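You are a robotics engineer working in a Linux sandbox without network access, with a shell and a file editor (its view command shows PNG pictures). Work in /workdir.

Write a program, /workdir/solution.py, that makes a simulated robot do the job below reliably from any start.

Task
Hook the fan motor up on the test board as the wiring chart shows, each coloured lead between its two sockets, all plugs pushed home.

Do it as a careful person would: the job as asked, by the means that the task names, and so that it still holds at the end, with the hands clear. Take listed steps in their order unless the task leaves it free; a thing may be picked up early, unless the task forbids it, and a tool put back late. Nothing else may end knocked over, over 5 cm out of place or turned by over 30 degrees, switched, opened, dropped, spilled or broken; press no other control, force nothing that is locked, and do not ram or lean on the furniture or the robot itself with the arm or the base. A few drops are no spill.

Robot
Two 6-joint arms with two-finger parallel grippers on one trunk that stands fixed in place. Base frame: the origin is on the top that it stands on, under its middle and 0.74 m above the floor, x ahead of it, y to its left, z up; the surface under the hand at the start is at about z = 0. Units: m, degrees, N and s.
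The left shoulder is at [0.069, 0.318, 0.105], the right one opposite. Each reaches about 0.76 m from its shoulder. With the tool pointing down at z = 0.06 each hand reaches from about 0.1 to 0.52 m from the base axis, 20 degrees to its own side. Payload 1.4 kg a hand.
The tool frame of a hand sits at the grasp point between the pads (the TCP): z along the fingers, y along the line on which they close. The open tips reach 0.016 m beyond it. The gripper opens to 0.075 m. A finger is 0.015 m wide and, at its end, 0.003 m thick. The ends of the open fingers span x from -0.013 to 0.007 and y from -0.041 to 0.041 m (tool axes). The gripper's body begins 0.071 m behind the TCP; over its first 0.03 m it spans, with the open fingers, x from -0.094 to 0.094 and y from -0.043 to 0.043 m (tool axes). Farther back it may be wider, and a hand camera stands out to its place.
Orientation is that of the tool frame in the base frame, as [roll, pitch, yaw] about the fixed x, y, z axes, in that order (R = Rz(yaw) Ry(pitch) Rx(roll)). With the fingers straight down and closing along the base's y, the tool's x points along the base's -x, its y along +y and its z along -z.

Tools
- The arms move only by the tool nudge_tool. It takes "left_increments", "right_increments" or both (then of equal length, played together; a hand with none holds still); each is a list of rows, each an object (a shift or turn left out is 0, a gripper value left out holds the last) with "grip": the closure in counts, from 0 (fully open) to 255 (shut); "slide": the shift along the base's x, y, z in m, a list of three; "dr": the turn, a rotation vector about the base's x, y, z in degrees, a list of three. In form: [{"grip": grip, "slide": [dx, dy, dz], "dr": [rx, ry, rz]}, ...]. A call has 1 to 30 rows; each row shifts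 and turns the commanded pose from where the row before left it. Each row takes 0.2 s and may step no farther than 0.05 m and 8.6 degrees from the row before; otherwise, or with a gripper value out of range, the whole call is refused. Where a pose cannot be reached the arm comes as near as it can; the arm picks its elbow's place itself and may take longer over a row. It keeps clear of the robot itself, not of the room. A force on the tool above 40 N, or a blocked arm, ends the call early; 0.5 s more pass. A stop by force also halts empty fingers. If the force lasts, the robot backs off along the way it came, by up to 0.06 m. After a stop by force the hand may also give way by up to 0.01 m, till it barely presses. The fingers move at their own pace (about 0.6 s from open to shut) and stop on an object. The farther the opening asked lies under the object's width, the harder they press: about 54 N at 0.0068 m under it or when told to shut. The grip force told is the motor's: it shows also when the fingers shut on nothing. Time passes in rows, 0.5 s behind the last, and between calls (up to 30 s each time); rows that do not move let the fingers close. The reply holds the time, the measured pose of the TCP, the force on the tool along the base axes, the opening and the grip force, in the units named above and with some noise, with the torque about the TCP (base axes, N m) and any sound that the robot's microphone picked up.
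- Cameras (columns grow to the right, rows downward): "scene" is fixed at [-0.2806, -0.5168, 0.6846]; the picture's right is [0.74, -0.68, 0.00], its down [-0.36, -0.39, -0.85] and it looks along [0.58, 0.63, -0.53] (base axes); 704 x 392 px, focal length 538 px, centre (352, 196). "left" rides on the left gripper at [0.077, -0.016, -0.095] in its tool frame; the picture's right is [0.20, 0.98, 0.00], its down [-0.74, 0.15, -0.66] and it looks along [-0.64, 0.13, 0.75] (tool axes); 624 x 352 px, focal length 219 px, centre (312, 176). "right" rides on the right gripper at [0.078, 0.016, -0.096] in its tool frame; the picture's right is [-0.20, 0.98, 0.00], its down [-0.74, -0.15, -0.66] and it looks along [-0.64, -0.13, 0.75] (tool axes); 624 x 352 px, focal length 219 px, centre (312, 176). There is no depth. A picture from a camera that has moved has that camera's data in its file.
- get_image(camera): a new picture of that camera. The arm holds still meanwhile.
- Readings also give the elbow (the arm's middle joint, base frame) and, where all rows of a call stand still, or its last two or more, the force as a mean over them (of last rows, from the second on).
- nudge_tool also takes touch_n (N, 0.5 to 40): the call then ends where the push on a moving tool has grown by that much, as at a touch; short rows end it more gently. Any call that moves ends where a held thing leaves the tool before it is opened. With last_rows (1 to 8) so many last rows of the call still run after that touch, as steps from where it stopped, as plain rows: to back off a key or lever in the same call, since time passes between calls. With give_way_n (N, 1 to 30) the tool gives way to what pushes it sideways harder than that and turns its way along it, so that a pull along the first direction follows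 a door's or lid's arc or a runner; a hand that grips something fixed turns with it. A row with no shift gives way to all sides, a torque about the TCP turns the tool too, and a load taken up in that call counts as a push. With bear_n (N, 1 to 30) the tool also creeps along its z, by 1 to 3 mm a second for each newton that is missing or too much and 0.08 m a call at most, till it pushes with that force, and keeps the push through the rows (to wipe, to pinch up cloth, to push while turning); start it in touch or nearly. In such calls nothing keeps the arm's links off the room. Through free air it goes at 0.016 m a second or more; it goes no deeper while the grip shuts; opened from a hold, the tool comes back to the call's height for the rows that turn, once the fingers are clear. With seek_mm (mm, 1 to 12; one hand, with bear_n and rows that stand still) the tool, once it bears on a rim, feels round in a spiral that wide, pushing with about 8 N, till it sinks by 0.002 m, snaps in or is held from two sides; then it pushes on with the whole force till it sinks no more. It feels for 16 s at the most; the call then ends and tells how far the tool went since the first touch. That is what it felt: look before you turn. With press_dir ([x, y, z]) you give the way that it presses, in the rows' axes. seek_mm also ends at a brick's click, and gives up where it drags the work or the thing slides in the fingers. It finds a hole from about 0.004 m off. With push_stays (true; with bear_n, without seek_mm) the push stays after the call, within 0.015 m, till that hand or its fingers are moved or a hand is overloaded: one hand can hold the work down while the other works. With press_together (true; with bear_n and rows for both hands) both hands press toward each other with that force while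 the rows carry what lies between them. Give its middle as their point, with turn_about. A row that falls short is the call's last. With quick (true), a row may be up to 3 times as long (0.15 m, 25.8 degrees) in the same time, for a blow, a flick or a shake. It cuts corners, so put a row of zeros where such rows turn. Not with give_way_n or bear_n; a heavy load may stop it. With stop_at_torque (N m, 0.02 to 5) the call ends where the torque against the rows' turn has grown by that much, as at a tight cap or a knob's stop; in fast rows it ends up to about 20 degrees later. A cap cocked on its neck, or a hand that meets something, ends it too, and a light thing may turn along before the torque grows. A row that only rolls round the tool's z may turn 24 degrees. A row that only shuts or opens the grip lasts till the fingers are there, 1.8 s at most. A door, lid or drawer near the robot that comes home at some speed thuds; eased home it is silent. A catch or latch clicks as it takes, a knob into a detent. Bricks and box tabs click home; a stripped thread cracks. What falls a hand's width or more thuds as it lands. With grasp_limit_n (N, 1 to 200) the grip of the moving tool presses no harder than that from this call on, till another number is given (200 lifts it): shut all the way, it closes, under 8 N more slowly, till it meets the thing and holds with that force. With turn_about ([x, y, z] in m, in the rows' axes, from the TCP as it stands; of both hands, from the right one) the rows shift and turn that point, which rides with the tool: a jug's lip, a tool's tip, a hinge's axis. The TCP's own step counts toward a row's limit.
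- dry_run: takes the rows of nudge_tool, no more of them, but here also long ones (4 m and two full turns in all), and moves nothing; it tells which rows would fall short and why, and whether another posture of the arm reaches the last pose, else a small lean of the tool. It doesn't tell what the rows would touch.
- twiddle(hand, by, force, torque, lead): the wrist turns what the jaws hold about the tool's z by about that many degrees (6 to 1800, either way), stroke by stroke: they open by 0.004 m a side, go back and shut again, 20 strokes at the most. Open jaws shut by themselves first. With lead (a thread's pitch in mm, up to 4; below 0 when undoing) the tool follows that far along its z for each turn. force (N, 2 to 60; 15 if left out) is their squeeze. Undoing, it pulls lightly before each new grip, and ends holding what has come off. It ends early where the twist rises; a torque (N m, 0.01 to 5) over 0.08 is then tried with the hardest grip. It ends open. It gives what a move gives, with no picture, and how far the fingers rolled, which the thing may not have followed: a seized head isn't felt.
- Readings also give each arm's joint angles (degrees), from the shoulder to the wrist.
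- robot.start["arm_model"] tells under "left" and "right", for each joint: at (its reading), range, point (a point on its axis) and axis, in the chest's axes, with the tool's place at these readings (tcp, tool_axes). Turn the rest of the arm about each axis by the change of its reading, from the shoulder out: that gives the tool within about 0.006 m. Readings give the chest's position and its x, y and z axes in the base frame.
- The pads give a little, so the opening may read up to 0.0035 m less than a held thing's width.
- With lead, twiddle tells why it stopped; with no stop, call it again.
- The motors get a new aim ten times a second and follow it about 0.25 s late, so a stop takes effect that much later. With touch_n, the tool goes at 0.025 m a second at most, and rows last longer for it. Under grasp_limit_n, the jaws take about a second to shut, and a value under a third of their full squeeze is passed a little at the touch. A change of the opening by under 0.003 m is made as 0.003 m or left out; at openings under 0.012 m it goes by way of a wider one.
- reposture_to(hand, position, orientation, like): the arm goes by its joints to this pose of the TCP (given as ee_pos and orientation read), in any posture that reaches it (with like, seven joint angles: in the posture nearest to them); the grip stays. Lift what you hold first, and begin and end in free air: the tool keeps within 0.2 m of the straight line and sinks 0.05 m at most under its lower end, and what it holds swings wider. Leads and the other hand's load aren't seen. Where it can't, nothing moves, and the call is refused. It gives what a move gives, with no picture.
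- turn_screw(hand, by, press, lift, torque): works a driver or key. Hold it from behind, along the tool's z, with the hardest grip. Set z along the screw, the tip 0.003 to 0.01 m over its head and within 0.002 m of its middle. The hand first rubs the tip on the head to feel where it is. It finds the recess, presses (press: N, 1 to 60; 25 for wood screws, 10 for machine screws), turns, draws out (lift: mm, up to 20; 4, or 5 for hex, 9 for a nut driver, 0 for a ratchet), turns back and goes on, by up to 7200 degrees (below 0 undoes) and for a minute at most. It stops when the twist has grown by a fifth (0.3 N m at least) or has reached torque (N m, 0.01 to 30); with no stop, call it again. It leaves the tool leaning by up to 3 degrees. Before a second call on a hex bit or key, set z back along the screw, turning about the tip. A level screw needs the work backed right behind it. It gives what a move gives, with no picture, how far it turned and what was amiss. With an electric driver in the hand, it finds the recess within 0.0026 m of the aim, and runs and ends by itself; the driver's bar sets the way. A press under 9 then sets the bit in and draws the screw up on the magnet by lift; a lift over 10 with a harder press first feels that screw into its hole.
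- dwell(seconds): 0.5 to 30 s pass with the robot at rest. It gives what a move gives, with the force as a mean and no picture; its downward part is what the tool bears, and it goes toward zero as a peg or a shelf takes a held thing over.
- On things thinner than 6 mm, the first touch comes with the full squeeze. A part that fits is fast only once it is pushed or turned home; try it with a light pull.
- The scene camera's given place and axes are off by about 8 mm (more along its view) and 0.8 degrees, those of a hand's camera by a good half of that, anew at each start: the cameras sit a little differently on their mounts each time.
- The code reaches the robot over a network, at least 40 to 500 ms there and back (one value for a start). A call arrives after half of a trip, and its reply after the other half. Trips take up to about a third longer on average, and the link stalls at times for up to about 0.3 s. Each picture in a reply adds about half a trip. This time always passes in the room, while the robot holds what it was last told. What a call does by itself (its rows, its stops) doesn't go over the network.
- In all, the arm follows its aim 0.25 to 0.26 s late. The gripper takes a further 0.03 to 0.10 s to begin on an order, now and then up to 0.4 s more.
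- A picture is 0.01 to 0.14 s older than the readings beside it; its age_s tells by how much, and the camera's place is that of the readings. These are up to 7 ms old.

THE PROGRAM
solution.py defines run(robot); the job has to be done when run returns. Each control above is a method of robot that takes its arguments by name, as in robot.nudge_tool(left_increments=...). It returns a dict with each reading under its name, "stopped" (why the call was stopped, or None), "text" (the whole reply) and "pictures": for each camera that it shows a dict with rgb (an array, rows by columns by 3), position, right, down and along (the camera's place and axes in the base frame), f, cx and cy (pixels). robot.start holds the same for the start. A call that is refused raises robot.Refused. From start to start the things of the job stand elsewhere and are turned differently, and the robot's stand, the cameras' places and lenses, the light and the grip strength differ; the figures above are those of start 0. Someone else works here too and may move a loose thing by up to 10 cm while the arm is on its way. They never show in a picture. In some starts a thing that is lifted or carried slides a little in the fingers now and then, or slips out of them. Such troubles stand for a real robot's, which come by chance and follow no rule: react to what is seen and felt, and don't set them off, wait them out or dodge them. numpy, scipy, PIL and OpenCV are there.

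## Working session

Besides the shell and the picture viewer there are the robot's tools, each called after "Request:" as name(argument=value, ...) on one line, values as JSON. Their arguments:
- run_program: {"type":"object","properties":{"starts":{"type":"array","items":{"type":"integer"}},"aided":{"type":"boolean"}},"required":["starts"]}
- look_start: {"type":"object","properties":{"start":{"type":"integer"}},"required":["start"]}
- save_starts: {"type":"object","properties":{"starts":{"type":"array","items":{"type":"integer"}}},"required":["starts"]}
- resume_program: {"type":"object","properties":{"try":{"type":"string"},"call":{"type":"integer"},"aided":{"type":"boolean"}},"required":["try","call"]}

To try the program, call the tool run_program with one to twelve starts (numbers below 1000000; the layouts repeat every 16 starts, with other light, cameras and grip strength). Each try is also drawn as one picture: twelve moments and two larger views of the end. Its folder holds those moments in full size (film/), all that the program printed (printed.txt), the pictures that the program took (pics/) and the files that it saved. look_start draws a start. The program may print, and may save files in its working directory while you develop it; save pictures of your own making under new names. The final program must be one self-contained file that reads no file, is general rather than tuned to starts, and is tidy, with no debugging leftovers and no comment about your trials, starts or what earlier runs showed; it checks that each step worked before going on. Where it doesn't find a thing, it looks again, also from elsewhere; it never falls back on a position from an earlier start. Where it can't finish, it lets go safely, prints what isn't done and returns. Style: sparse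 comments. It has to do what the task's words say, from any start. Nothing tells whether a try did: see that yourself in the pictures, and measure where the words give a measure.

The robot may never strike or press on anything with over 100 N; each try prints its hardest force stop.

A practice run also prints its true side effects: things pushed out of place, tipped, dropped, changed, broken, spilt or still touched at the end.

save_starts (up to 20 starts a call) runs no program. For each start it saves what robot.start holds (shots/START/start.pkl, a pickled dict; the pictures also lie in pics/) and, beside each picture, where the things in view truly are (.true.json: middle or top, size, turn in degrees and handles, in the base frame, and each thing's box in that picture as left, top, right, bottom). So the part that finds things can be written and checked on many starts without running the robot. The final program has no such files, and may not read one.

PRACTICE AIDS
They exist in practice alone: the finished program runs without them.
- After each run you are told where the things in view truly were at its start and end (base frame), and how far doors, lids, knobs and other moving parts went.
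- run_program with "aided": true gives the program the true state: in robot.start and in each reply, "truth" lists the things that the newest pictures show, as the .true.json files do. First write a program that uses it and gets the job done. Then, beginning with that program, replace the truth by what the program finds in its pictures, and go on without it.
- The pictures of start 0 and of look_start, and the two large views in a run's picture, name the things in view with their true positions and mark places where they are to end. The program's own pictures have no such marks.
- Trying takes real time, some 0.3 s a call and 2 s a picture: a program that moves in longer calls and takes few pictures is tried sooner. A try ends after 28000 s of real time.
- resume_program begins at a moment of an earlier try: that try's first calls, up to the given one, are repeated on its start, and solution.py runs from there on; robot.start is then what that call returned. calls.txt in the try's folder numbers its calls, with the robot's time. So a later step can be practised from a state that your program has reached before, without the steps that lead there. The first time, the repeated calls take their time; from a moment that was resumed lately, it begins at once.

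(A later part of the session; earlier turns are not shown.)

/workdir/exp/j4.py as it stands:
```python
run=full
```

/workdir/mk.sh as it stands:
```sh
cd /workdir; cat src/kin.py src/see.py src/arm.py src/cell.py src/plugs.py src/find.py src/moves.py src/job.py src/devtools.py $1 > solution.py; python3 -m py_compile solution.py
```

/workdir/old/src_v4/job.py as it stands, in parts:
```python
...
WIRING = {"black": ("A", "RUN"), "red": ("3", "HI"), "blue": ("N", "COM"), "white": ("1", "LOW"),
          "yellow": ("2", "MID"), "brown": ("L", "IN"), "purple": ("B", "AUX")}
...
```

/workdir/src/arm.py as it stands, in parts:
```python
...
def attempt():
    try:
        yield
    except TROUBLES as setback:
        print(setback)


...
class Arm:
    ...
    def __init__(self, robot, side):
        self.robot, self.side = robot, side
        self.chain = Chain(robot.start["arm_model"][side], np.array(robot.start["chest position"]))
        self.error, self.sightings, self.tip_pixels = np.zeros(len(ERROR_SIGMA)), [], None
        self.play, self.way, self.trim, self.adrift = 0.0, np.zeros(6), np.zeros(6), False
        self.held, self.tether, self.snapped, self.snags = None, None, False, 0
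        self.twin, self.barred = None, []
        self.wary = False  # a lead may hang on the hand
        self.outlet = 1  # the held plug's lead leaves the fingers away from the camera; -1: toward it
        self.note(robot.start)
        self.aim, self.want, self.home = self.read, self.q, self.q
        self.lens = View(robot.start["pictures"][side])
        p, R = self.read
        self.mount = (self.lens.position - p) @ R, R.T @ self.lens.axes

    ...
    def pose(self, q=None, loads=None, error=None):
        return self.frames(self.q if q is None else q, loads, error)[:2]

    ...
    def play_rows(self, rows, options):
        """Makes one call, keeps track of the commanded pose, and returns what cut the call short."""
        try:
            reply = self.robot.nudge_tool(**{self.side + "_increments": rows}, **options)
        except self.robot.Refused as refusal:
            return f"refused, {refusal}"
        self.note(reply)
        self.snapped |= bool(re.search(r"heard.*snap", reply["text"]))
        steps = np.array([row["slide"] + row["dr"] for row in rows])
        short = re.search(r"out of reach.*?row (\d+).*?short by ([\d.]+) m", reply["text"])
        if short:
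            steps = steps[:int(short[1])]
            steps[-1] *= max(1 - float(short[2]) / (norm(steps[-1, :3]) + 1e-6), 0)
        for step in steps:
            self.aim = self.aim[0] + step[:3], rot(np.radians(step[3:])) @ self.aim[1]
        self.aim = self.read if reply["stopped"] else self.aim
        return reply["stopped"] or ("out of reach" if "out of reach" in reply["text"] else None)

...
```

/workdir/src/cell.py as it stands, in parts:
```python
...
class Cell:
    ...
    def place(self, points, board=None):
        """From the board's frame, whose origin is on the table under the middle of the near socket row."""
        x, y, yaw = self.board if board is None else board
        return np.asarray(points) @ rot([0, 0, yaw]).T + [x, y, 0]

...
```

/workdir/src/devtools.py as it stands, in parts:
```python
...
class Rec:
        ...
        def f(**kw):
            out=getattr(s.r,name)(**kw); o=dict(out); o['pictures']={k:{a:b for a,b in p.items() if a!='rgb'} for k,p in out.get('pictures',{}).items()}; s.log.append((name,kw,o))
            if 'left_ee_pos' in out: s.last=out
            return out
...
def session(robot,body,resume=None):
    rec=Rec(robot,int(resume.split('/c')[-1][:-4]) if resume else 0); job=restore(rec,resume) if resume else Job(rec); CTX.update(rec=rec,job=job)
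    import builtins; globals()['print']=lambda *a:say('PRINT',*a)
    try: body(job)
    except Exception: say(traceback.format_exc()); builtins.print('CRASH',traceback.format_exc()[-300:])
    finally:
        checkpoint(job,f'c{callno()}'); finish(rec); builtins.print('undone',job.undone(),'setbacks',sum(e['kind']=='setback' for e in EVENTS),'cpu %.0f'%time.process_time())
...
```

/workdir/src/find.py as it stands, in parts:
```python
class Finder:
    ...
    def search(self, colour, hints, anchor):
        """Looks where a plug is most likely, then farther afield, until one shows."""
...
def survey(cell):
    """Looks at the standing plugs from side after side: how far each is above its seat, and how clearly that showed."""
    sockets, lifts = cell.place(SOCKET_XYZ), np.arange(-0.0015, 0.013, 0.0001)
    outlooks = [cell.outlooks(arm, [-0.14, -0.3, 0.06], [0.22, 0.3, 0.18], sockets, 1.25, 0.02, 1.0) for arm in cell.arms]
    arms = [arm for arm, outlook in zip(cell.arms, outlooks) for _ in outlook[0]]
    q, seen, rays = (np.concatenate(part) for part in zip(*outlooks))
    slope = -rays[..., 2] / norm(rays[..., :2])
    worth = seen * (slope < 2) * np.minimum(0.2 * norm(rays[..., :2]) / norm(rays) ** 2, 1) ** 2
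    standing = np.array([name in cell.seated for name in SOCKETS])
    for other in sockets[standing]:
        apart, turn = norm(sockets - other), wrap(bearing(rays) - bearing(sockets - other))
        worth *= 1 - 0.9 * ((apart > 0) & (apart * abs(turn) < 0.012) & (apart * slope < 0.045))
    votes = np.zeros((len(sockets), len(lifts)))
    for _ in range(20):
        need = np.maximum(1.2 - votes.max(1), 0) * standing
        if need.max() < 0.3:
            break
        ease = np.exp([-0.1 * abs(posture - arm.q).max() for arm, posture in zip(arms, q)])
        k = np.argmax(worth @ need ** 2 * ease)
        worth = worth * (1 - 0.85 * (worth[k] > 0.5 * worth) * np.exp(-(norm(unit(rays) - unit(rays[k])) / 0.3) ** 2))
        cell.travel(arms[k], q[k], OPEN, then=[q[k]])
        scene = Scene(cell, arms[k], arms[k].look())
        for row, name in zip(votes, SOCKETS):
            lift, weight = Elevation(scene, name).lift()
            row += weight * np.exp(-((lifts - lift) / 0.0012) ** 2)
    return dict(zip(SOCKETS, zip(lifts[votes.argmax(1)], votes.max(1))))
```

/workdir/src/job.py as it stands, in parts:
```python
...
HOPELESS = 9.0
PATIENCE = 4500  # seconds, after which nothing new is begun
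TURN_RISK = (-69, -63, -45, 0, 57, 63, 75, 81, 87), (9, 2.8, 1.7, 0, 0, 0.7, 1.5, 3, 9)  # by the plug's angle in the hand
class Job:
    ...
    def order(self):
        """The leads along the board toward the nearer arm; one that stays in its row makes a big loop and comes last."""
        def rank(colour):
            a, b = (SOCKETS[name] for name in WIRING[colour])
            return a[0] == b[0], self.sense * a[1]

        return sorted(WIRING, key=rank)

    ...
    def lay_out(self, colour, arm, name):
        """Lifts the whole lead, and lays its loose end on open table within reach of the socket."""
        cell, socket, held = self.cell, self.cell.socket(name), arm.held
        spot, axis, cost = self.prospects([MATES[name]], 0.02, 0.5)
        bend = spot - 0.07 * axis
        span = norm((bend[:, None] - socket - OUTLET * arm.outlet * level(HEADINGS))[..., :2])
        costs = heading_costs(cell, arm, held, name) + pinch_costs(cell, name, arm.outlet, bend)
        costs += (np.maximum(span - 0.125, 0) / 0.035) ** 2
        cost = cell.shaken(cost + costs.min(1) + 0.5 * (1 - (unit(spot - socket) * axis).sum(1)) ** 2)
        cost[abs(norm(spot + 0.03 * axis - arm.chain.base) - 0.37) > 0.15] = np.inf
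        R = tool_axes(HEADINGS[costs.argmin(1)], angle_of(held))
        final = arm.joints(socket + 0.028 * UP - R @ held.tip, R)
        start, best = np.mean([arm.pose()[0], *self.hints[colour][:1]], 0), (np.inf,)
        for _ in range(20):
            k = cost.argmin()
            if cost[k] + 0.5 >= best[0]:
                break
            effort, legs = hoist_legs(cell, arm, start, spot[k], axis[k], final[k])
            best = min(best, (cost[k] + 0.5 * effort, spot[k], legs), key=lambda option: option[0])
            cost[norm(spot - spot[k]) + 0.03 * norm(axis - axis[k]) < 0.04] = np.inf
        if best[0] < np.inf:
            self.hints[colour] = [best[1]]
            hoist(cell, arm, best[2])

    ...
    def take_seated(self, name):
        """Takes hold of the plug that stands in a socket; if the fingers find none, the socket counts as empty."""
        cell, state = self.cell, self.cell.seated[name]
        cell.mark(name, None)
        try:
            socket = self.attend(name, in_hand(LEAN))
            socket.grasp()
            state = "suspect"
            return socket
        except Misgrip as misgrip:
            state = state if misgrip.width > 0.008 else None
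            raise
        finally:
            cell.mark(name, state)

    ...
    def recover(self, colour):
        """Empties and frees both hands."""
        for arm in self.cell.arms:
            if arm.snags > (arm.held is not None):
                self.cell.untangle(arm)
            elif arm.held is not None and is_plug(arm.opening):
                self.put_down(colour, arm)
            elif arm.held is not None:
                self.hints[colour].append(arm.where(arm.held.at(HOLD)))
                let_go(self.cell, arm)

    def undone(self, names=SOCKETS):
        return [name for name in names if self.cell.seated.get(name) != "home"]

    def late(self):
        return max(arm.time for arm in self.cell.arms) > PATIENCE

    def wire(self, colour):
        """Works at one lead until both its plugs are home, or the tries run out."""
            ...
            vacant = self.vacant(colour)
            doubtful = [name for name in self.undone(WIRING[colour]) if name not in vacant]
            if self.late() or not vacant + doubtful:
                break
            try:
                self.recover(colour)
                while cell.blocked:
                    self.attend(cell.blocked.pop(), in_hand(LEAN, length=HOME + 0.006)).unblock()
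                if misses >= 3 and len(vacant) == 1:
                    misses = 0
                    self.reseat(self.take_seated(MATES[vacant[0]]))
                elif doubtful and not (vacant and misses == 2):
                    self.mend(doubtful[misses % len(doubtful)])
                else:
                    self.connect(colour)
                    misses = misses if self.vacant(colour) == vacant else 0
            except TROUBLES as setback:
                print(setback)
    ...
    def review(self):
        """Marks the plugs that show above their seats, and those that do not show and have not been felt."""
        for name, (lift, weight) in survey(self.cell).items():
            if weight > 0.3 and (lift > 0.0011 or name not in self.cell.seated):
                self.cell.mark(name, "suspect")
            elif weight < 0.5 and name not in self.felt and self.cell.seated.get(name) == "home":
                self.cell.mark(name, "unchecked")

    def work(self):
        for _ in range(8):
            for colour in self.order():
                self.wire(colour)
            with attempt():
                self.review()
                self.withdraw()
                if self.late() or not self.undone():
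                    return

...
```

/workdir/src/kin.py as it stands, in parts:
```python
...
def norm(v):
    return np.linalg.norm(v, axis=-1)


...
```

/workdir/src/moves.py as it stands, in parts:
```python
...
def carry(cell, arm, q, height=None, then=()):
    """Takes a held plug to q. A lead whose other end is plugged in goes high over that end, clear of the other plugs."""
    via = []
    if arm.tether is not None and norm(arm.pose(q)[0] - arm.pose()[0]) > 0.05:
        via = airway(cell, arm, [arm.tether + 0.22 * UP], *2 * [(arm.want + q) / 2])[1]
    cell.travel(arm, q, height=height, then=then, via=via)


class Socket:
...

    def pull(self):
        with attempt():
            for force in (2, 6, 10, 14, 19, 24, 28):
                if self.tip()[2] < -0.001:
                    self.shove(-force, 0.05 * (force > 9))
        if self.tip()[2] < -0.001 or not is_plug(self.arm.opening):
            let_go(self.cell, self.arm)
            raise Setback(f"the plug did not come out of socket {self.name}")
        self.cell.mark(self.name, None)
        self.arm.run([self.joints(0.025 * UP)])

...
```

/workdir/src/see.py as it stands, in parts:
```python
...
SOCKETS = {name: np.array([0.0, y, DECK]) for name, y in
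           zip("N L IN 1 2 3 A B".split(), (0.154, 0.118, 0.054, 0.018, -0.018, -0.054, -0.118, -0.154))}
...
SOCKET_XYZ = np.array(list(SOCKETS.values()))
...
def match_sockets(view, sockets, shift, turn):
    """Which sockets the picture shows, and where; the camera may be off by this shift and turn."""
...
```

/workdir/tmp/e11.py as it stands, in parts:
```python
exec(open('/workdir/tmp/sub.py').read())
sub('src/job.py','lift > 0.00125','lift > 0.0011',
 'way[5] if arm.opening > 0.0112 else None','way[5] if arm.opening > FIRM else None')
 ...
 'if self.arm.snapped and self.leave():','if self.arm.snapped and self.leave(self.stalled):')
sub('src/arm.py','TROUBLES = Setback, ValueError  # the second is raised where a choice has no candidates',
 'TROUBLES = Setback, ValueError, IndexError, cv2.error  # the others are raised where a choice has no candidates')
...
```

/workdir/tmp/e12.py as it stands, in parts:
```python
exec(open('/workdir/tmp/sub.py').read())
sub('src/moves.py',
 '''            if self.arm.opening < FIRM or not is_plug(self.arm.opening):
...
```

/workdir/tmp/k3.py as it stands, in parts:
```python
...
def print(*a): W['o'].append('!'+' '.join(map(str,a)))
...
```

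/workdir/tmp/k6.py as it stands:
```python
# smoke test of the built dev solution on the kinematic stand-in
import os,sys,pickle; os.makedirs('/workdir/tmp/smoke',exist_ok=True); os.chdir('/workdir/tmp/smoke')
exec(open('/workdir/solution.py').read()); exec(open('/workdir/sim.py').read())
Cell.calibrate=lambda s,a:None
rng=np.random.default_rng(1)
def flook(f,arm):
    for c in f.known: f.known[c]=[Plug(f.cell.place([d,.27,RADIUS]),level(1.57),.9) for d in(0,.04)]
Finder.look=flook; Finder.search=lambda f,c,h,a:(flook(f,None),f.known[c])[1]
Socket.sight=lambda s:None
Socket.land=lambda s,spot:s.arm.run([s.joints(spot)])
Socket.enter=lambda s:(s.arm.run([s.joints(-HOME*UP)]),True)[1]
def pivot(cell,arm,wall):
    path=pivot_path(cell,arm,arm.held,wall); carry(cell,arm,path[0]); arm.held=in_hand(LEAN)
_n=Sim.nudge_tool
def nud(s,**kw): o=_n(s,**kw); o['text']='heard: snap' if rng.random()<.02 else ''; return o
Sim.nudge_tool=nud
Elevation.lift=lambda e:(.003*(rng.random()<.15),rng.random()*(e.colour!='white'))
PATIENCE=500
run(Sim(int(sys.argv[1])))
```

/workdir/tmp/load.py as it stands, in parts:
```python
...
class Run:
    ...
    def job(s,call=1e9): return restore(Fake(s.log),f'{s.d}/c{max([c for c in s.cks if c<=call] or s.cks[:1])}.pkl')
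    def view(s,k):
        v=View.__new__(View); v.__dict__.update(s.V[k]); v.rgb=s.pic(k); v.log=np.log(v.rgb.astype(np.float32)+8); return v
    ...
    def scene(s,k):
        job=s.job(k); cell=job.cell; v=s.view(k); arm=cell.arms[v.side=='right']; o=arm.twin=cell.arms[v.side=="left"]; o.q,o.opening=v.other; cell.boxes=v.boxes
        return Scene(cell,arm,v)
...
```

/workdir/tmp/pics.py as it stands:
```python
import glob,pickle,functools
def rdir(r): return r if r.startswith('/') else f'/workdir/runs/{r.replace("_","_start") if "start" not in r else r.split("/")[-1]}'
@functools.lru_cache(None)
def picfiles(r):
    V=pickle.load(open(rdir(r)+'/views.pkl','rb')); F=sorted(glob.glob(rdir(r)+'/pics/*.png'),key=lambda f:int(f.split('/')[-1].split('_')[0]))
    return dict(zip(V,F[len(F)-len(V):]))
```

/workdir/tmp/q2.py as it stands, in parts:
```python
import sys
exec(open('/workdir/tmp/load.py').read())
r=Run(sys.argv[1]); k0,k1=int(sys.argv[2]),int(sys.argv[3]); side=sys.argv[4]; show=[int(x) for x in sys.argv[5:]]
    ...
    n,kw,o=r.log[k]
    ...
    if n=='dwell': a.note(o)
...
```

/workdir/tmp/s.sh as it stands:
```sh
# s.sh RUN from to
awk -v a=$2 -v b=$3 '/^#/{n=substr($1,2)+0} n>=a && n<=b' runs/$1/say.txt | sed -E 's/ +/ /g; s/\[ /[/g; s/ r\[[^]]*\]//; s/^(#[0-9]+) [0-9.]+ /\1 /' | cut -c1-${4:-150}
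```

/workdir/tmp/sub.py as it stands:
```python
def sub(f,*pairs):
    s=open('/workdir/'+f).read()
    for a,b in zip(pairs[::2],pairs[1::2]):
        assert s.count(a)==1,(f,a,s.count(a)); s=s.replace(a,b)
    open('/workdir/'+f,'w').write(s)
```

```bash
cd /workdir; for s in 208 210 213 214 215 216 219 220 222 223; do python3 tmp/ev.py 034_start$s | cut -c1-250; done
```

```text
## 034_start208
500 survey 26 views t1447 2:2.3/1.9
554 regrip 2 suspect h-53/14 [2.2/0.0] FREE pull h-53/14 L1 OK [-0.2/0.0]
582 survey 26 views t1664 COM:0.7/1.2
## 034_start210
262 yel [200 -327 8] y-25 p5 s0.79 l-51>2 g14 lay[   0 -275]-120 h45/-89 L1 ok-nosnap pull h75/-89 SWEEP L11 OK [0.2/0.0]
466 blu [-86 306 7] y151 p0 s0.89 l57>COM g29 h82/150 L1 ok-nosnap pull h82/150 SWEEP L2 ok-nosnap pull h98/150 SWEEP L3 ok-nosnap pull h60/150 SWEEP L2 OK [0.8/1.0]
629 survey 30 views t1723 L:0.8/1.2 COM:0.8/5.5 RUN:-0.8/0.8
## 034_start213
271 yel [90 -216 14] y37 p0 s0.91 l57>2 g26 lay[  25 -275]-120 h-75/-85 L1 !294 plug has slipped in fingers
503 blu [-112 326 7] y152 p1 s0.88 l57>COM g29 h75/149 L1 ok-nosnap pull h82/149 SWEEP L3 ok-nosnap pull h98/149 SWEEP L3 OK [2.8/0.7] pull h60/149 SWEEP L5 ok-nosnap pull !596 blue plug did not get into socket COM put UNBLOCK h82/149 h75/149 h112/14
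744 survey 13 views t2101 
## 034_start214
138 whi [-144 38 7] y136 p-1 s0.70 r75>LOW g17 h120/-166 L5 ok-nosnap pull h105/-166 SWEEP L8 OK [2.5/0.0]
253 yel [-74 -295 7] y-137 p-1 s0.91 r69>MID g25 h105/-166 L1 ok-nosnap pull h105/-166 SWEEP L2 OK [-0.2/1.0]
346 red [-92 -280 7] y-126 p-0 s0.93 r75>HI g23 h112/-166 L1 ok-nosnap pull h98/-166 SWEEP L2 OK [-1.0/0.0]
453 bla [-110 -328 6] y-140 p0 s0.92 r57>RUN g29 h-82/-154 L1 ok-nosnap pull h105/-154 SWEEP L3 ok-nosnap pull h-68/-154 SWEEP L2 ok-nosnap pull h-82/-154 SWEEP L2 ok-nosnap pull !534 black plug did not get into socket RUN put UNBLOCK h-82/-154
552 bla [-110 -296 6] y110 p1 s0.79 r57>RUN g27 h-82/-154 SWEEP L2 ok-nosnap pull h-75/-154 SWEEP L3 ok-nosnap pull h105/-154 SWEEP L2 OK [-1.0/1.0]
742 survey 29 views t2052 N:4.6/3.7 L:0.7/1.1 2:0.8/1.9 COM:0.7/3.4 LOW:0.5/0.3 RUN:-0.4/0.7
801 regrip N suspect h38/-31 [0.5/1.0]
811 regrip LOW unchecked h120/-166 [0.8/0.0]
822 survey 29 views t2262 IN:0.9/1.4 LOW:0.3/0.3 MID:-0.7/0.6 RUN:-1.3/0.5
881 regrip RUN unchecked h-82/-154 [-1.0/0.0]
890 survey 30 views t2440 LOW:1.5/0.0 MID:0.8/0.2 RUN:-1.2/0.8
951 regrip MID unchecked h120/-166 [0.0/0.7]
960 survey 31 views t2627 COM:0.7/1.1 LOW:0.3/0.2 MID:-0.1/0.6 RUN:0.5/0.2
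## 034_start215
219 yel [-46 -296 6] y-131 p1 s0.91 r75>MID !235 right arm stopped: stopped in row 2 (right hand): held thing
240 yel [124 -178 24] y-168 p-2 s0.74 r81>MID !263 right arm stopped: stopped in row 11 (right hand): held thin
268 yel [121 -144 19] y170 p-2 s0.71 r75>MID g30 h105/-166 L2 ok-nosnap pull h105/-166 SWEEP L4 OK [-0.2/0.7]
356 red [-136 -116 6] y-150 p0 s0.90 r75>HI g20 h112/-166 L1 ok-nosnap pull h98/-166 SWEEP L2 ok-nosnap pull h120/-166 SWEEP L2 ok-nosnap pull h75/-166 SWEEP L2 ok-nosnap pull !434 red plug did not get into socket HI put UNBLOCK h120/-166
500 bla [-129 -51 6] y-106 p-0 s0.93 r63>A !515 right arm stopped: stopped in row 11 (right hand): held thin
555 bla [197 -305 6] y-59 p-2 s0.88 r-51>RUN g4 h-30/-154 L2 ok-nosnap pull h0/-154 SWEEP L3 ok-nosnap pull h-45/-154 SWEEP L2 ok-nosnap pull h90/-154 SWEEP L2 OK [5.5/0.0]
759 survey 17 views t2041 
## 034_start216
161 red [-107 150 7] y-101 p-1 s0.94 l51>3 !171 left arm stopped: stopped in row 11 (left hand): held thing 
363 whi [-127 -176 9] y-147 p-4 s0.81 l75>LOW g14 h-98/-166 L2 ok-nosnap pull h-120/-166 SWEEP L2 OK [0.8/0.6]
427 blu [-160 -196 7] y-101 p0 s0.91 l-51>N g2 lay[-50 400]120 h-30/101 L4 OK [0.8/0.4]
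557 survey 14 views t1590 L:0.8/1.2
## 034_start219
451 bro [69 322 6] y74 p1 s0.64 l57>L g29 h-82/-89 L1 OK [0.5/0.1] pull h-112/-89 SWEEP L2 ok-nosnap pull h-60/-89 SWEEP L2 OK [1.2/0.3] pull h-98/-89 SWEEP L4 ok-nosnap pull !547 brown plug did not get into socket L put UNBLOCK h-68/-89 h-120/-89 h-
584 bro [-16 251 8] y-133 p1 s0.75 l57>L g28 h-68/-89 SWEEP L2 ok-nosnap pull h-105/-89 !626 plug has shifted in fingers put
632 bro [-24 251 7] y-141 p-1 s0.81 l51>L g30 h-98/-89 SWEEP L2 ok-nosnap pull h-60/-89 SWEEP L9 ok-nosnap pull h-105/-89 SWEEP L2 OK [11.2/0.0]
712 survey 24 views t1961 L:0.9/1.0 2:0.8/2.9
## 034_start220
35 pur [50 -252 7] y95 p-1 s0.87 r51>B g27 lay[-150 -100]120 h90/159 L13x !81 purple plug did not get into socket B put UNBLOCK h98/159 h135/159 h90/159
113 pur [12 -442 7] y-153 p-0 s0.90 r69>B !125 right arm stopped: stopped in row 11 (right hand): held thin
130 pur [-101 -159 7] y136 p-0 s0.84 r-63>B g5 NOLAY !145 socket B is out of reach put
217 pur [-180 -98 7] y-127 p1 s0.95 l57>AUX g26 h-90/-155 L1 ok-nosnap pull h-82/-155 SWEEP L2 !256 plug has slipped in fingers put
295 bla [96 264 6] y-93 p1 s0.96 l69>A g26 lay[  25 -275]0 h-53/-82 L4 OK [0.2/1.0]
342 bla [6 -289 6] y-48 p-1 s0.93 l-45>RUN g5 !358 socket RUN is out of reach put
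461 red [-26 -322 7] y-124 p1 s0.95 l57>HI g29 h-90/-167 L1 ok-nosnap pull h-90/-167 SWEEP L3 OK [0.2/0.6]
701 blu [-134 331 7] y127 p-0 s0.86 l57>COM g17 h75/148 L4 OK [9.0/0.0]
793 survey 29 views t2269 AUX:1.2/0.0
852 regrip AUX unchecked h-82/-155 [12.2/0.0]
862 survey 27 views t2427 LOW:0.7/0.4 AUX:0.7/0.1
918 regrip LOW unchecked h-90/-167 [1.8/0.0]
927 survey 28 views t2584 LOW:0.0/0.3 AUX:0.5/0.2
## 034_start222
133 whi [-126 -81 9] y-170 p-5 s0.74 r75>LOW g0 h150/-166 L13 OK [0.8/0.5]
221 yel [-148 172 9] y148 p-0 s0.68 r75>MID g55 !240 plug did not come upright in fingers put
280 red [-29 309 6] y-65 p0 s0.91 l57>3 g24 lay[-125  -25]120 h-112/167 L1 OK [0.0/0.1] pull h-120/167 SWEEP L2 ok-nosnap pull h-90/167 SWEEP L2 OK [0.5/0.0] pull h-120/167 SWEEP L2 OK [0.8/0.8]
365 red [-125 -32 8] y154 p-3 s0.83 r75>HI g55 !382 plug did not come upright in fingers put
530 pur [-36 -375 8] y-106 p0 s0.86 r57>AUX g28 h-68/-154 L4 OK [0.8/0.4]
627 survey 22 views t1826 RUN:0.9/4.3 AUX:0.8/1.8
## 034_start223
250 yel [159 -305 7] y11 p2 s0.79 WEDGE !265 fingers did not shut on a plug
534 survey 25 views t1719 COM:1.0/1.3
```

```bash
cd /workdir; cat > tmp/e13.py <<'E'
exec(open('/workdir/tmp/sub.py').read())
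sub('src/arm.py',
'''        self.held, self.tether, self.snapped, self.snags = None, None, False, 0
''','''        self.held, self.tether, self.snags = None, None, 0
        self.snapped = self.popped = False  # a plug was heard to go home, or to come out
''',
'''        self.snapped |= bool(re.search(r"heard.*snap", reply["text"]))
''','''        self.snapped |= bool(re.search(r"heard.*snap", reply["text"]))
        self.popped |= bool(re.search(r"heard.*pop", reply["text"]))
''')
sub('src/moves.py',
'if arm.tether is not None and norm(arm.pose(q)[0] - arm.pose()[0]) > 0.05:','if arm.tether is not None and not arm.snags and norm(arm.pose(q)[0] - arm.pose()[0]) > 0.05:',
'''    def pull(self):
        with attempt():
''','''    def pull(self):
        popped = self.arm.popped
        with attempt():
''',
'''0.05 * (force > 9))
''','''0.05 * (force > 9))
        self.arm.popped = popped
''')
sub('src/job.py','PATIENCE = 4500','PATIENCE = 6500',
'''            state = state if misgrip.width > 0.008 else None
''','''            if misgrip.width < 0.008:
                state = "unchecked" if misgrip.width > 0.0015 and state != "unchecked" else None
''',
'''        for _ in range(20):
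            vacant = self.vacant(colour)
            doubtful = [name for name in self.undone(WIRING[colour]) if name not in vacant]
            if self.late() or not vacant + doubtful:
                break
''','''        for _ in range(20):
            vacant = self.vacant(colour)
            doubtful = [name for name in self.undone(WIRING[colour]) if name not in vacant]
            unsure = any(arm.popped for arm in cell.arms) or misses >= 6 and len(vacant) == 2
            if self.late() or not (vacant or doubtful or unsure):
                break
''',
'''                if misses >= 3 and len(vacant) == 1:
''','''                if unsure:
                    misses = 0
                    self.review()
                elif misses >= 3 and len(vacant) == 1:
''',
'''        for name, (lift, weight) in survey(self.cell).items():
''','''        for arm in self.cell.arms:
            arm.popped = False
        for name, (lift, weight) in survey(self.cell).items():
''',
'''            for colour in self.order():
                self.wire(colour)
''','''            for colour in self.order():
                finished = [other for other in self.order() if not self.undone(WIRING[other])]
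                for each in (colour, *finished):  # work at one lead may pull out another
                    self.wire(each)
''')
E
python3 tmp/e13.py; python3 tmp/q2.py 034_209 762 790 left | cut -c1-150| head -30
```

```text
764 2008.9 [ 87.7 -26.6 193.9] read-aim [6.4 0.8 2.9] [-0.4  0.2 -0.7 -0.7  0.5  0.1] [-4.0, 2.3, -3.4] ['stops so far: 2, the hardest at 42 N']
765 2011.0 [  8.7 -98.5 117.8] read-aim [ 4.7  1.4 -2.7] [-0.5  1.5 -1.1  0.8  0.5 -0.6] [4.4, -2.6, 3.0] ['stops so far: 2, the hardest at 42 N']
767 2013.3 [   3.7 -113.5   71.1] read-aim [ 4.7 -1.   3.8] [-0.5 -0.  -0.8  0.3  0.  -0.8] [1.2, -1.3, 2.8] ['stops so far: 2, the hardest at 42 N']
768 2014.9 [   0.9 -113.1   70.5] read-aim [ 1.9 -0.6  3.3] [-0.4  0.1 -0.8  0.7 -0.5 -0.7] [-0.2, 0.4, 2.2] ['stops so far: 2, the hardest at 42 N']
769 2016.0 [   1.4 -112.7   70.9] read-aim [ 0.3  1.5 -5.8] [-0.4  0.8  0.4 -0.3 -0.3 -0.5] [-1.0, 0.5, -2.6] ['stops so far: 2, the hardest at 42 N']
770 2017.1 [   1.6 -112.8   71.4] read-aim [ -2.9   6.3 -13.8] [-0.3  1.6  1.2  0.1 -0.  -0.5] [-0.4, -0.7, -5.3] ['stops so far: 2, the hardest at 42
771 2019.9 [   1.8 -113.9   75.1] read-aim [ -5.8  10.2 -19.1] [-0.4  3.1  0.5  2.  -0.  -0.3] [3.2, -4.1, -5.4] ['stops so far: 2, the hardest at 42 
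772 2022.8 [  13.  -126.9  100.8] read-aim [ 3.3  2.4 -5.2] [-0.6  1.3 -0.4  0.5  0.2 -0.6] [1.7, -1.0, -0.3] ['heard: pop', 'stops so far: 2, the har
773 2023.7 [   5.5 -114.6  111.5] read-aim [ 3.9 -1.9 -2.8] [-0.5  0.3  0.4 -1.2 -0.4 -0.3] [-3.0, 4.4, -4.6] ['stops so far: 2, the hardest at 42 N']
774 2030.7 [ 29.8 -71.7 246.9] read-aim [ 0.3 -1.5 -5. ] [-0.4  1.2 -0.4  0.7 -1.  -0.2] [3.1, -4.3, 5.6] ['heard: pop', 'stops so far: 2, the hardest
775 2036.7 [ 44.7 -81.9 371. ] read-aim [   1.6    2.7 -105.6] [-1.4  4.8  6.2 12.8 -1.6  2.6] [0.1, 1.4, -32.2] ['stops so far: 2, the hardest at 42 
776 2038.2 [ 43.6 -79.5 358.6] read-aim [ -0.4   2.9 -10.2] [-0.5 -0.1  1.7  0.6 -0.2 -0.4] [-2.4, 2.0, -7.6] ['stops so far: 2, the hardest at 42 N']
779 2043.7 [   2.9 -110.   108.8] read-aim [ 1.1 -1.2  4.5] [-0.2 -0.3 -0.6  0.3 -0.5 -0.2] [1.4, -1.3, 2.7] ['stops so far: 2, the hardest at 42 N']
781 2046.0 [   1.4 -108.3   86.8] read-aim [ 2.9 -3.6 10.8] [-0.1 -1.2 -1.1  0.2 -0.3 -0.2] [0.7, 1.4, 6.6] ['stops so far: 2, the hardest at 42 N']
782 2048.1 [  -4.2 -114.9   82. ] read-aim [ 3.5 -4.4  7.4] [-0.2 -0.8 -0.7 -0.5 -0.4 -0.2] [0.9, 0.2, 3.2] ['stops so far: 2, the hardest at 42 N']
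783 2049.2 [  -4.6 -114.8   74.3] read-aim [  7.8 -11.2  16.2] [-0.  -1.8 -1.5 -1.1 -0.3 -0.1] [-0.4, 1.5, 8.4] ['stops so far: 2, the hardest at 42 N
784 2050.2 [  -4.5 -114.6   69. ] read-aim [ 13.8 -19.6  26.5] [-0.  -2.8 -3.  -1.3 -0.5 -0.1] [-0.1, 1.7, 14.2] ['heard: snap', 'stops so far: 2, the
785 2053.1 [  -4.6 -114.4   69. ] read-aim [ 13.7 -19.4  26.5] [ 0.1 -2.6 -3.3 -1.  -0.3 -0.2] [0.2, 0.8, 14.9] ['stops so far: 2, the hardest at 42 N
786 2053.9 [  -4.4 -114.9   70.2] read-aim [ 1.9 -1.4  5.3] [-0.3 -0.5 -0.6  0.3 -0.5 -0.4] [1.5, -1.4, 4.3] ['stops so far: 2, the hardest at 42 N']
787 2055.4 [  -3.7 -114.6   70.5] read-aim [ 2.6 -1.1  5.6] [-0.5 -0.5 -0.7  0.4 -0.5 -0.4] [0.7, 0.4, 0.7] ['stops so far: 2, the hardest at 42 N']
789 2057.2 [ -11.6 -104.5  118.2] read-aim [ 0.5  0.5 -6.5] [-0.2  0.7  0.8 -0.7 -0.2 -0.3] [1.0, 0.6, -3.6] ['stops so far: 2, the hardest at 42 N']
790 2064.2 [140.4 126.6 248.1] read-aim [-0.9 -1.3 -7.5] [0.3 0.6 0.6 0.3 0.3 0.1] [-1.2, -0.5, -3.5] ['stops so far: 2, the hardest at 42 N']
```

```bash
cd /workdir; export OMP_NUM_THREADS=1; cat > tmp/q4.py <<'E'
import sys,collections
exec(open('/workdir/tmp/load.py').read())
for rr in sys.argv[1:]:
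    r=Run(rr); cell=r.job().cell; S=cell.place(SOCKET_XYZ); names=list(SOCKETS)
    a=[e['call'] for e in r.E if e['kind']=='review']; b=[e['call'] for e in r.E if e['kind']=='reviewed']
    for k0,k1 in zip(a,b):
        c=collections.Counter()
        for k in r.V:
            if k0<k<=k1:
                idx,uv=match_sockets(r.view(k),S,0.002,0.008)
                c.update(names[i] for i in idx)
        print(rr,k0,dict(c),end=' | ')
E
python3 tmp/q4.py 034_209 034_211 034_214 034_220 034_208 034_210 & python3 tmp/q4.py 034_213 034_215 034_216 034_219 034_222 034_223 033_194 033_195 033_206 033_199 > tmp/o2.txt; wait; cat tmp/o2.txt
```

```text
034_209 681 {'RUN': 6} | 034_209 1024 {'2': 1} | 034_209 1628 {'B': 3} | 034_209 1901 {} | 034_211 1017 {'1': 12} | 034_211 1314 {} | 034_214 742 {'L': 1} | 034_214 822 {} | 034_214 890 {} | 034_214 960 {'N': 1} | 034_220 793 {} | 034_220 862 {} | 034_220 927 {} | 034_208 500 {} | 034_208 582 {} | 034_210 629 {'LOW': 1, 'COM': 1} | 034_213 744 {} | 034_215 759 {'HI': 1, 'RUN': 1} | 034_216 557 {'AUX': 1} | 034_219 712 {} | 034_222 627 {'RUN': 1} | 034_223 534 {'HI': 1, 'MID': 1} | 033_194 638 {'N': 1} | 033_194 707 {'IN': 1, 'A': 1} | 033_195 579 {'N': 1} | 033_195 645 {} | 033_206 944 {'A': 1} | 033_206 1139 {'IN': 1} | 033_206 1209 {'L': 1} | 033_199 848 {'AUX': 1} | 
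```

```bash
cd /workdir; cat > tmp/e14.py <<'E'
exec(open('/workdir/tmp/sub.py').read())
sub('src/find.py',
'''    votes = np.zeros((len(sockets), len(lifts)))
''','''    votes, bare = np.zeros((len(sockets), len(lifts))), np.zeros(len(sockets))
''',
'0) * standing\n','0) * standing * (bare < 3)\n',
'''        for row, name in zip(votes, SOCKETS):
''','''        bare[match_sockets(scene.view, sockets, 0.002, 0.008)[0]] += 1
        for row, name in zip(votes, SOCKETS):
''',
'votes.max(1))))','votes.max(1) * (bare < 3))))')
sub('src/job.py','''            arm.popped = False
''','''            if arm.popped:
                arm.popped, self.felt = False, set()
''')
E
python3 tmp/e14.py; cp -r src old/src_v12; sh mk.sh exp/j4.py; sed -i "s/o\['text'\]='heard: snap' if rng.random()<.02 else ''/o['text']=rng.choice(['heard: snap','heard: pop',''],p=[.4,.01,.59])/; s/PATIENCE=500/PATIENCE=900/" tmp/k6.py; export OMP_NUM_THREADS=1; (timeout 550 python3 tmp/k6.py 3 2>&1 | tail -3); grep -c Traceback tmp/smoke/say.txt; grep -E "=====|SURVEY" tmp/smoke/say.txt | cut -c1-40 | tr '\n' ';'
```

```text
undone ['L', 'IN', '1', '2', '3', 'A', 'B', 'LOW', 'MID', 'HI', 'RUN', 'AUX'] setbacks 2 cpu 126
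0
===== blue ['N', 'COM'] cpu 1;   SURVEY {'N': (np.float64(-1.5), np.fl;===== blue ['N', 'COM'] cpu 12;   SURVEY {'N': (np.float64(-1.5), np.fl;===== blue ['N', 'COM'] cpu 28;===== blue ['N', 'COM'] cpu 38;===== blue ['COM'] cpu 44;===== blue ['COM'] cpu 51;===== blue ['COM'] cpu 57;===== white ['1', 'LOW'] cpu 57;   SURVEY {'N': (np.float64(0.0), np.flo;===== white ['1', 'LOW'] cpu 70;===== white ['1', 'LOW'] cpu 90;   SURVEY {'N': (np.float64(0.0), np.flo;===== white ['1', 'LOW'] cpu 103;===== white ['LOW'] cpu 110;===== white ['LOW'] cpu 116;   SURVEY {'N': (np.float64(0.0), np.flo;
```

```bash
cd /workdir; grep -l "resume\|/c[0-9]" exp/*.py | tail -3; for f in $(grep -l "resume\|/c[0-9]" exp/*.py | xargs ls -t | head -1); do cat $f; done
```

```text
exp/e8.py
exp/e9.py
exp/u1.py

def run(robot):
    def body(job):
        cell=job.cell; CTX.update(colour='white',name='LOW')
        def snap():
            s=job.attend('LOW',in_hand(LEAN)); s.arm.outlet=1; s.face(); cell.travel(s.arm,s.joints(.04*UP),OPEN); s.arm.look()
        snap()
        job.attend('LOW',in_hand(LEAN,length=HOME+.006)).unblock(); snap()
        with attempt(): job.connect('white')
    session(robot,body,resume='/workdir/runs/031_start157/c481.pkl')
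```

```bash
cd /workdir; cat > exp/u2.py <<'E'

def run(robot):
    for d,k,colour in (('034_start209',229,'red'),('034_start211',162,'white')):
        o=pickle.load(open(f'/workdir/runs/{d}/log.pkl','rb'))[k][2]
        if norm(np.subtract(o['left_ee_pos'],robot.start['left_ee_pos']))<.02: break
    def body(job):
        for arm in job.cell.arms: arm.popped=False
        done=[c for c in job.order() if not job.undone(WIRING[c])]
        job.order=lambda:done+[colour]
        job.undone=lambda names=[n for c in done+[colour] for n in WIRING[c]]:Job.undone(job,names)
        globals()['checkpoint']=lambda job,name,f=checkpoint:f((lambda j:(j.__dict__.pop('order'),j.__dict__.pop('undone'),j)[2])(copy.copy(job)),name)
        job.work()
    session(robot,body,resume=f'/workdir/runs/{d}/c{k}.pkl')
E
sh mk.sh exp/u2.py; ls runs/034_start209/c229.pkl runs/034_start211/c162.pkl
```

```text
runs/034_start209/c229.pkl
runs/034_start211/c162.pkl
```

Request:
resume_program(try="034_start209", call=229)

```text
start 209: the program ran to its end; ended at 1284 s after 263 calls; force stops 1, the hardest at 41 N; side effects: none; picture: runs/035_start209/film.png
truly, at the start (base frame, m): brown patch lead middle [0.301, 0.533, 0.003]; brown banana plug middle [0.27, 0.421, 0.007], turned -11.0 degrees; brown banana plug middle [0.307, 0.417, 0.007], turned -179.0 degrees; blue patch lead middle [0.227, -0.202, 0.003]; blue banana plug middle [0.193, -0.092, 0.007], turned -166.0 degrees; blue banana plug middle [0.23, -0.087, 0.007], turned 6.0 degrees; white patch lead middle [0.502, 0.548, 0.003]; white banana plug middle [0.477, 0.435, 0.007], turned -8.0 degrees; white banana plug middle [0.515, 0.433, 0.007], turned -175.0 degrees; yellow patch lead middle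 [0.469, -0.184, 0.003]; yellow banana plug middle [0.383, -0.107, 0.007], turned -140.0 degrees; yellow banana plug middle [0.413, -0.083, 0.007], turned 38.0 degrees; red patch lead middle [0.151, 0.521, 0.003]; red banana plug middle [0.187, 0.411, 0.007], turned 27.0 degrees; red banana plug middle [0.22, 0.428, 0.007], turned -151.0 degrees; black patch lead middle [0.4, 0.535, 0.003]
truly, at the end (base frame, m): brown patch lead middle [0.301, 0.533, 0.003]; brown banana plug middle [0.27, 0.421, 0.007], turned -11.0 degrees; brown banana plug middle [0.307, 0.417, 0.007], turned -179.0 degrees; blue patch lead middle [0.227, -0.202, 0.003]; blue banana plug middle [0.193, -0.092, 0.007], turned -172.0 degrees; blue banana plug middle [0.23, -0.087, 0.007], turned 6.0 degrees; white patch lead middle [0.502, 0.548, 0.003]; white banana plug middle [0.477, 0.435, 0.007], turned -8.0 degrees; white banana plug middle [0.515, 0.433, 0.007], turned -175.0 degrees; yellow patch lead middle [0.469, -0.184, 0.003]; yellow banana plug middle [0.383, -0.107, 0.007], turned -141.0 degrees; yellow banana plug middle [0.413, -0.083, 0.007], turned 38.0 degrees; red patch lead middle [0.339, 0.154, 0.068]; red banana plug middle [0.365, 0.152, 0.057], turned -138.0 degrees; red banana plug middle [0.247, 0.122, 0.057], turned -47.0 degrees; black patch lead middle [0.306, 0.115, 0.089]
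undone [] setbacks 5 cpu 38
```

Request:
resume_program(try="034_start211", call=162)

```text
start 211: the program ran to its end; ended at 860 s after 133 calls; force stops 1, the hardest at 41 N; side effects: none; picture: runs/036_start211/film.png
truly, at the start (base frame, m): brown patch lead middle [0.347, 0.178, 0.003]; brown banana plug middle [0.324, 0.065, 0.007], turned -7.0 degrees; brown banana plug middle [0.362, 0.064, 0.007], turned -174.0 degrees; blue patch lead middle [0.189, -0.56, 0.003]; blue banana plug middle [0.182, -0.445, 0.007], turned -179.0 degrees; blue banana plug middle [0.22, -0.449, 0.007], turned -8.0 degrees; white patch lead middle [0.517, 0.215, 0.004]; white banana plug middle [0.531, 0.1, 0.006], turned -172.0 degrees; white banana plug middle [0.564, 0.111, 0.007], turned -164.0 degrees; yellow patch lead middle [0.439, -0.578, 0.003]; yellow banana plug middle [0.432, -0.463, 0.007], turned 175.0 degrees; yellow banana plug middle [0.47, -0.467, 0.007], turned -7.0 degrees; red patch lead middle [0.239, 0.14, 0.003]; red banana plug middle [0.178, 0.042, 0.007], turned -23.0 degrees; red banana plug middle [0.213, 0.027, 0.007], turned 159.0 degrees; black patch lead middle [0.463, 0.204, 0.004]
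truly, at the end (base frame, m): brown patch lead middle [0.347, 0.178, 0.003]; brown banana plug middle [0.324, 0.065, 0.007], turned -2.0 degrees; brown banana plug middle [0.355, 0.064, 0.007], turned -9.0 degrees; blue patch lead middle [0.378, -0.032, 0.079]; blue banana plug middle [0.415, -0.09, 0.057], turned 4.0 degrees; white patch lead middle [0.347, -0.115, 0.083]; white banana plug middle [0.297, -0.156, 0.057], turned 57.0 degrees; white banana plug middle [0.415, -0.126, 0.057], turned -161.0 degrees; yellow patch lead middle [0.439, -0.578, 0.003]; yellow banana plug middle [0.432, -0.463, 0.007], turned 175.0 degrees; yellow banana plug middle [0.47, -0.467, 0.007], turned -7.0 degrees; red patch lead middle [0.246, 0.142, 0.003]; red banana plug middle [0.175, 0.052, 0.007], turned -45.0 degrees; red banana plug middle [0.213, 0.028, 0.007], turned 158.0 degrees; black patch lead middle [0.481, 0.13, 0.003]; black banana plug middle [0.384, 0.095, 0.007], turned -44.0 degrees
undone [] setbacks 3 cpu 28
```

```bash
cd /workdir; python3 tmp/ev.py 035 all | cut -c1-250; python3 tmp/ev.py 036 all | cut -c1-250; sh tmp/s.sh 036_start211 170 200 150 | grep -v -E "known|PRINT"; ls runs/036_start211/film | head -20
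```

```text
## 035_start209
229 red [71 -255 7] y-112 p0 s0.89 l69>HI !243 left arm stopped: stopped in row 27 (left hand): force on to put
250 survey 6 views t688 N:-1.5/0.0 L:-1.5/0.0 IN:-1.5/0.0 1:-1.5/0.0 2:-1.5/0.0 A:1.0/1.2 COM:-1.5/0.0 LOW:-1.5/0.0 MID:-1.5/0.0 HI:-1.5/0.0 RUN:-1.5/0.0
262 red !266 no way to take red plug
266 regrip 3 home h-112/175 FREE pull lay[  50 -275]-120 h-60/-77 L1 OK [1.0/1.0]
290 red [57 -285 6] y-46 p1 s0.91 r93>None put
312 red [55 -309 8] y-71 p-2 s0.82 l-63>HI g9 h53/-166 L1 ok-nosnap pull h82/-166 SWEEP L2 ok-nosnap pull h30/-166 SWEEP L2 OK [0.8/0.0]
374 regrip RUN unchecked h-82/-154 !381 fingers did not shut on a plug
381 bla !391 no way to take black plug
391 regrip A home h150/-148 FREE pull lay[  75 -325]-80 h-15/-70 L1 OK [0.2/0.8]
415 bla [56 -292 7] y-151 p1 s0.89 l63>RUN g29 h-82/-154 L1 OK [0.5/0.0] !450 fingers did not shut on a plug
451 regrip RUN suspect h-105/-154 [6.2/0.0] FREE pull h-82/-154 L1 OK [1.0/0.1]
478 survey 6 views t1278 N:-1.5/0.0 L:-1.5/0.0 IN:-1.5/0.0 1:-1.5/0.0 2:-1.5/0.0 COM:-1.5/0.0 LOW:9.0/0.0 MID:4.1/0.0
## 036_start211
162 whi [-182 78 7] y179 p-0 s0.80 r57>LOW !175 something holds right hand back put !179 right arm stopped: stopped in row 21 (right hand): force on  UNTANGLE
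183 whi !199 no loose white plug in sight
199 regrip 1 home h90/152 FREE pull lay[-125  125]100 h75/139 L2 OK [0.0/1.0]
227 whi [-130 113 7] y-180 p-4 s0.72 r75>LOW g30 h98/-167 L1 OK [0.0/1.0]
280 survey 7 views t853 L:-1.5/0.0 IN:-1.5/0.0 2:-1.5/0.0 3:-1.5/0.0 A:-1.5/0.0 B:-1.5/0.0 MID:-1.5/0.0 HI:-1.5/0.0 RUN:-1.5/0.0 AUX:-1.5/0.0
#170 r fetch/take n7 p[-178 77 33] e[-0.1 -1.2 -0.2] F[-1.5 -1.8 2.9] op 0.035 
#171 r fetch/take n4 p[-177 77 17] e[-1.1 -0.5 4.8] F[0.5 -0.6 7.6] op 0.035 
#172 r take/shut/persist n0 p[-178 77 17] e[-1.9 -0.8 4.8] F[0.9 0.5 4.4] op 0.0122 
 wall [0.032 -0.156 0. ]
#175 r travel/arm_run n2 p[31 -126 73] e[-4.4 4.7 1.7] F[1.1 0.2 -1.1] op 0.012 
#175 r pivot/carry/travel n25 p[31 -126 73] e[-4.4 4.7 1.7] F[1.1 0.2 -1.1] op 0.012 
SETBACK pivot something holds the right hand back
#179 r put_down/carry/travel n25 p[86 -142 193] e[0. 0. 0.] F[-1.2 9.1 -4.6] op 0.0118 ['stops so far: 1, the hardest at 41 N', 'stopped in row 21 (ri
SETBACK put_down the right arm stopped: stopped in row 21 (right hand): the force on the tool passed its limit at 41 N (the readings are from after th
#180 r recover/untangle n5 p[47 -105 211] e[4.3 -17. -7.4] F[1.3 -3.4 1.3] op 0.0747 ['stops so far: 1, the hardest at 41 N']
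#181 r recover/untangle n5 p[129 -126 204] e[7.1 -19. -7.2] F[-2.5 3.5 -0.9] op 0.0747 ['stops so far: 1, the hardest at 41 N']
#182 r recover/untangle n13 p[96 -79 201] e[6.9 -15.6 -4.4] F[2.9 -2.3 1.5] op 0.0747 ['stops so far: 1, the hardest at 41 N']
#183 r recover/untangle n12 p[100 -130 216] e[6.3 -17.1 -0.2] F[3.3 1.7 0.7] op 0.0747 ['stops so far: 1, the hardest at 41 N']
===== white ['LOW'] cpu 9
#186 r travel/park/travel n25 p[-225 -454 411] e[-0. -3.4 2.4] F[1.1 0.4 -2.7] op 0.0747 ['stops so far: 1, the hardest at 41 N']
#189 l fetch/search/travel n18 p[36 249 95] e[-1.1 -0.2 3.3] F[0.7 -0.4 1.8] op 0.075 ['stops so far: 1, the hardest at 41 N']
#190 look l search/look
#191 l travel/park/travel n17 p[25 474 399] e[0.6 -0.3 -3. ] F[1. -3.4 -0.8] op 0.075 ['stops so far: 1, the hardest at 41 N']
#192 r fetch/search/travel n15 p[61 -303 76] e[-0.7 -3.3 0.4] F[-0.1 -2. 2.7] op 0.0747 ['stops so far: 1, the hardest at 41 N']
#193 look r search/look
#194 r fetch/search/travel n4 p[62 -299 169] e[0.8 0.5 -0.6] F[0.1 0.3 -4.1] op 0.0747 ['stops so far: 1, the hardest at 41 N']
#195 r fetch/search/travel n10 p[158 -258 123] e[-2. -1.3 0. ] F[-4.7 2.8 -1.3] op 0.0747 ['stops so far: 1, the hardest at 41 N']
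#196 look r search/look
#197 r fetch/search/travel n2 p[161 -257 173] e[1.3 -0.5 2.9] F[-8.5 3.6 -5.5] op 0.0747 ['stops so far: 1, the hardest at 41 N']
#198 r fetch/search/travel n17 p[-81 -301 76] e[0.6 0.4 0.7] F[-1.2 -0.6 1.6] op 0.0747 ['stops so far: 1, the hardest at 41 N']
#199 look r search/look
SETBACK fetch no loose white plug in sight
===== TAKE 1
 FACE 90 outlet 1 mate at 152
#200 r grasp/straddle/travel n4 p[-80 -303 170] e[1. -2.3 0.4] F[2.6 -2.1 0.3] op 0.0747 ['stops so far: 1, the hardest at 41 N']
00_0s.png
01_29s.png
02_75s.png
03_102s.png
04_133s.png
05_188s.png
06_243s.png
07_356s.png
08_448s.png
09_557s.png
10_774s.png
11_860s.png
```

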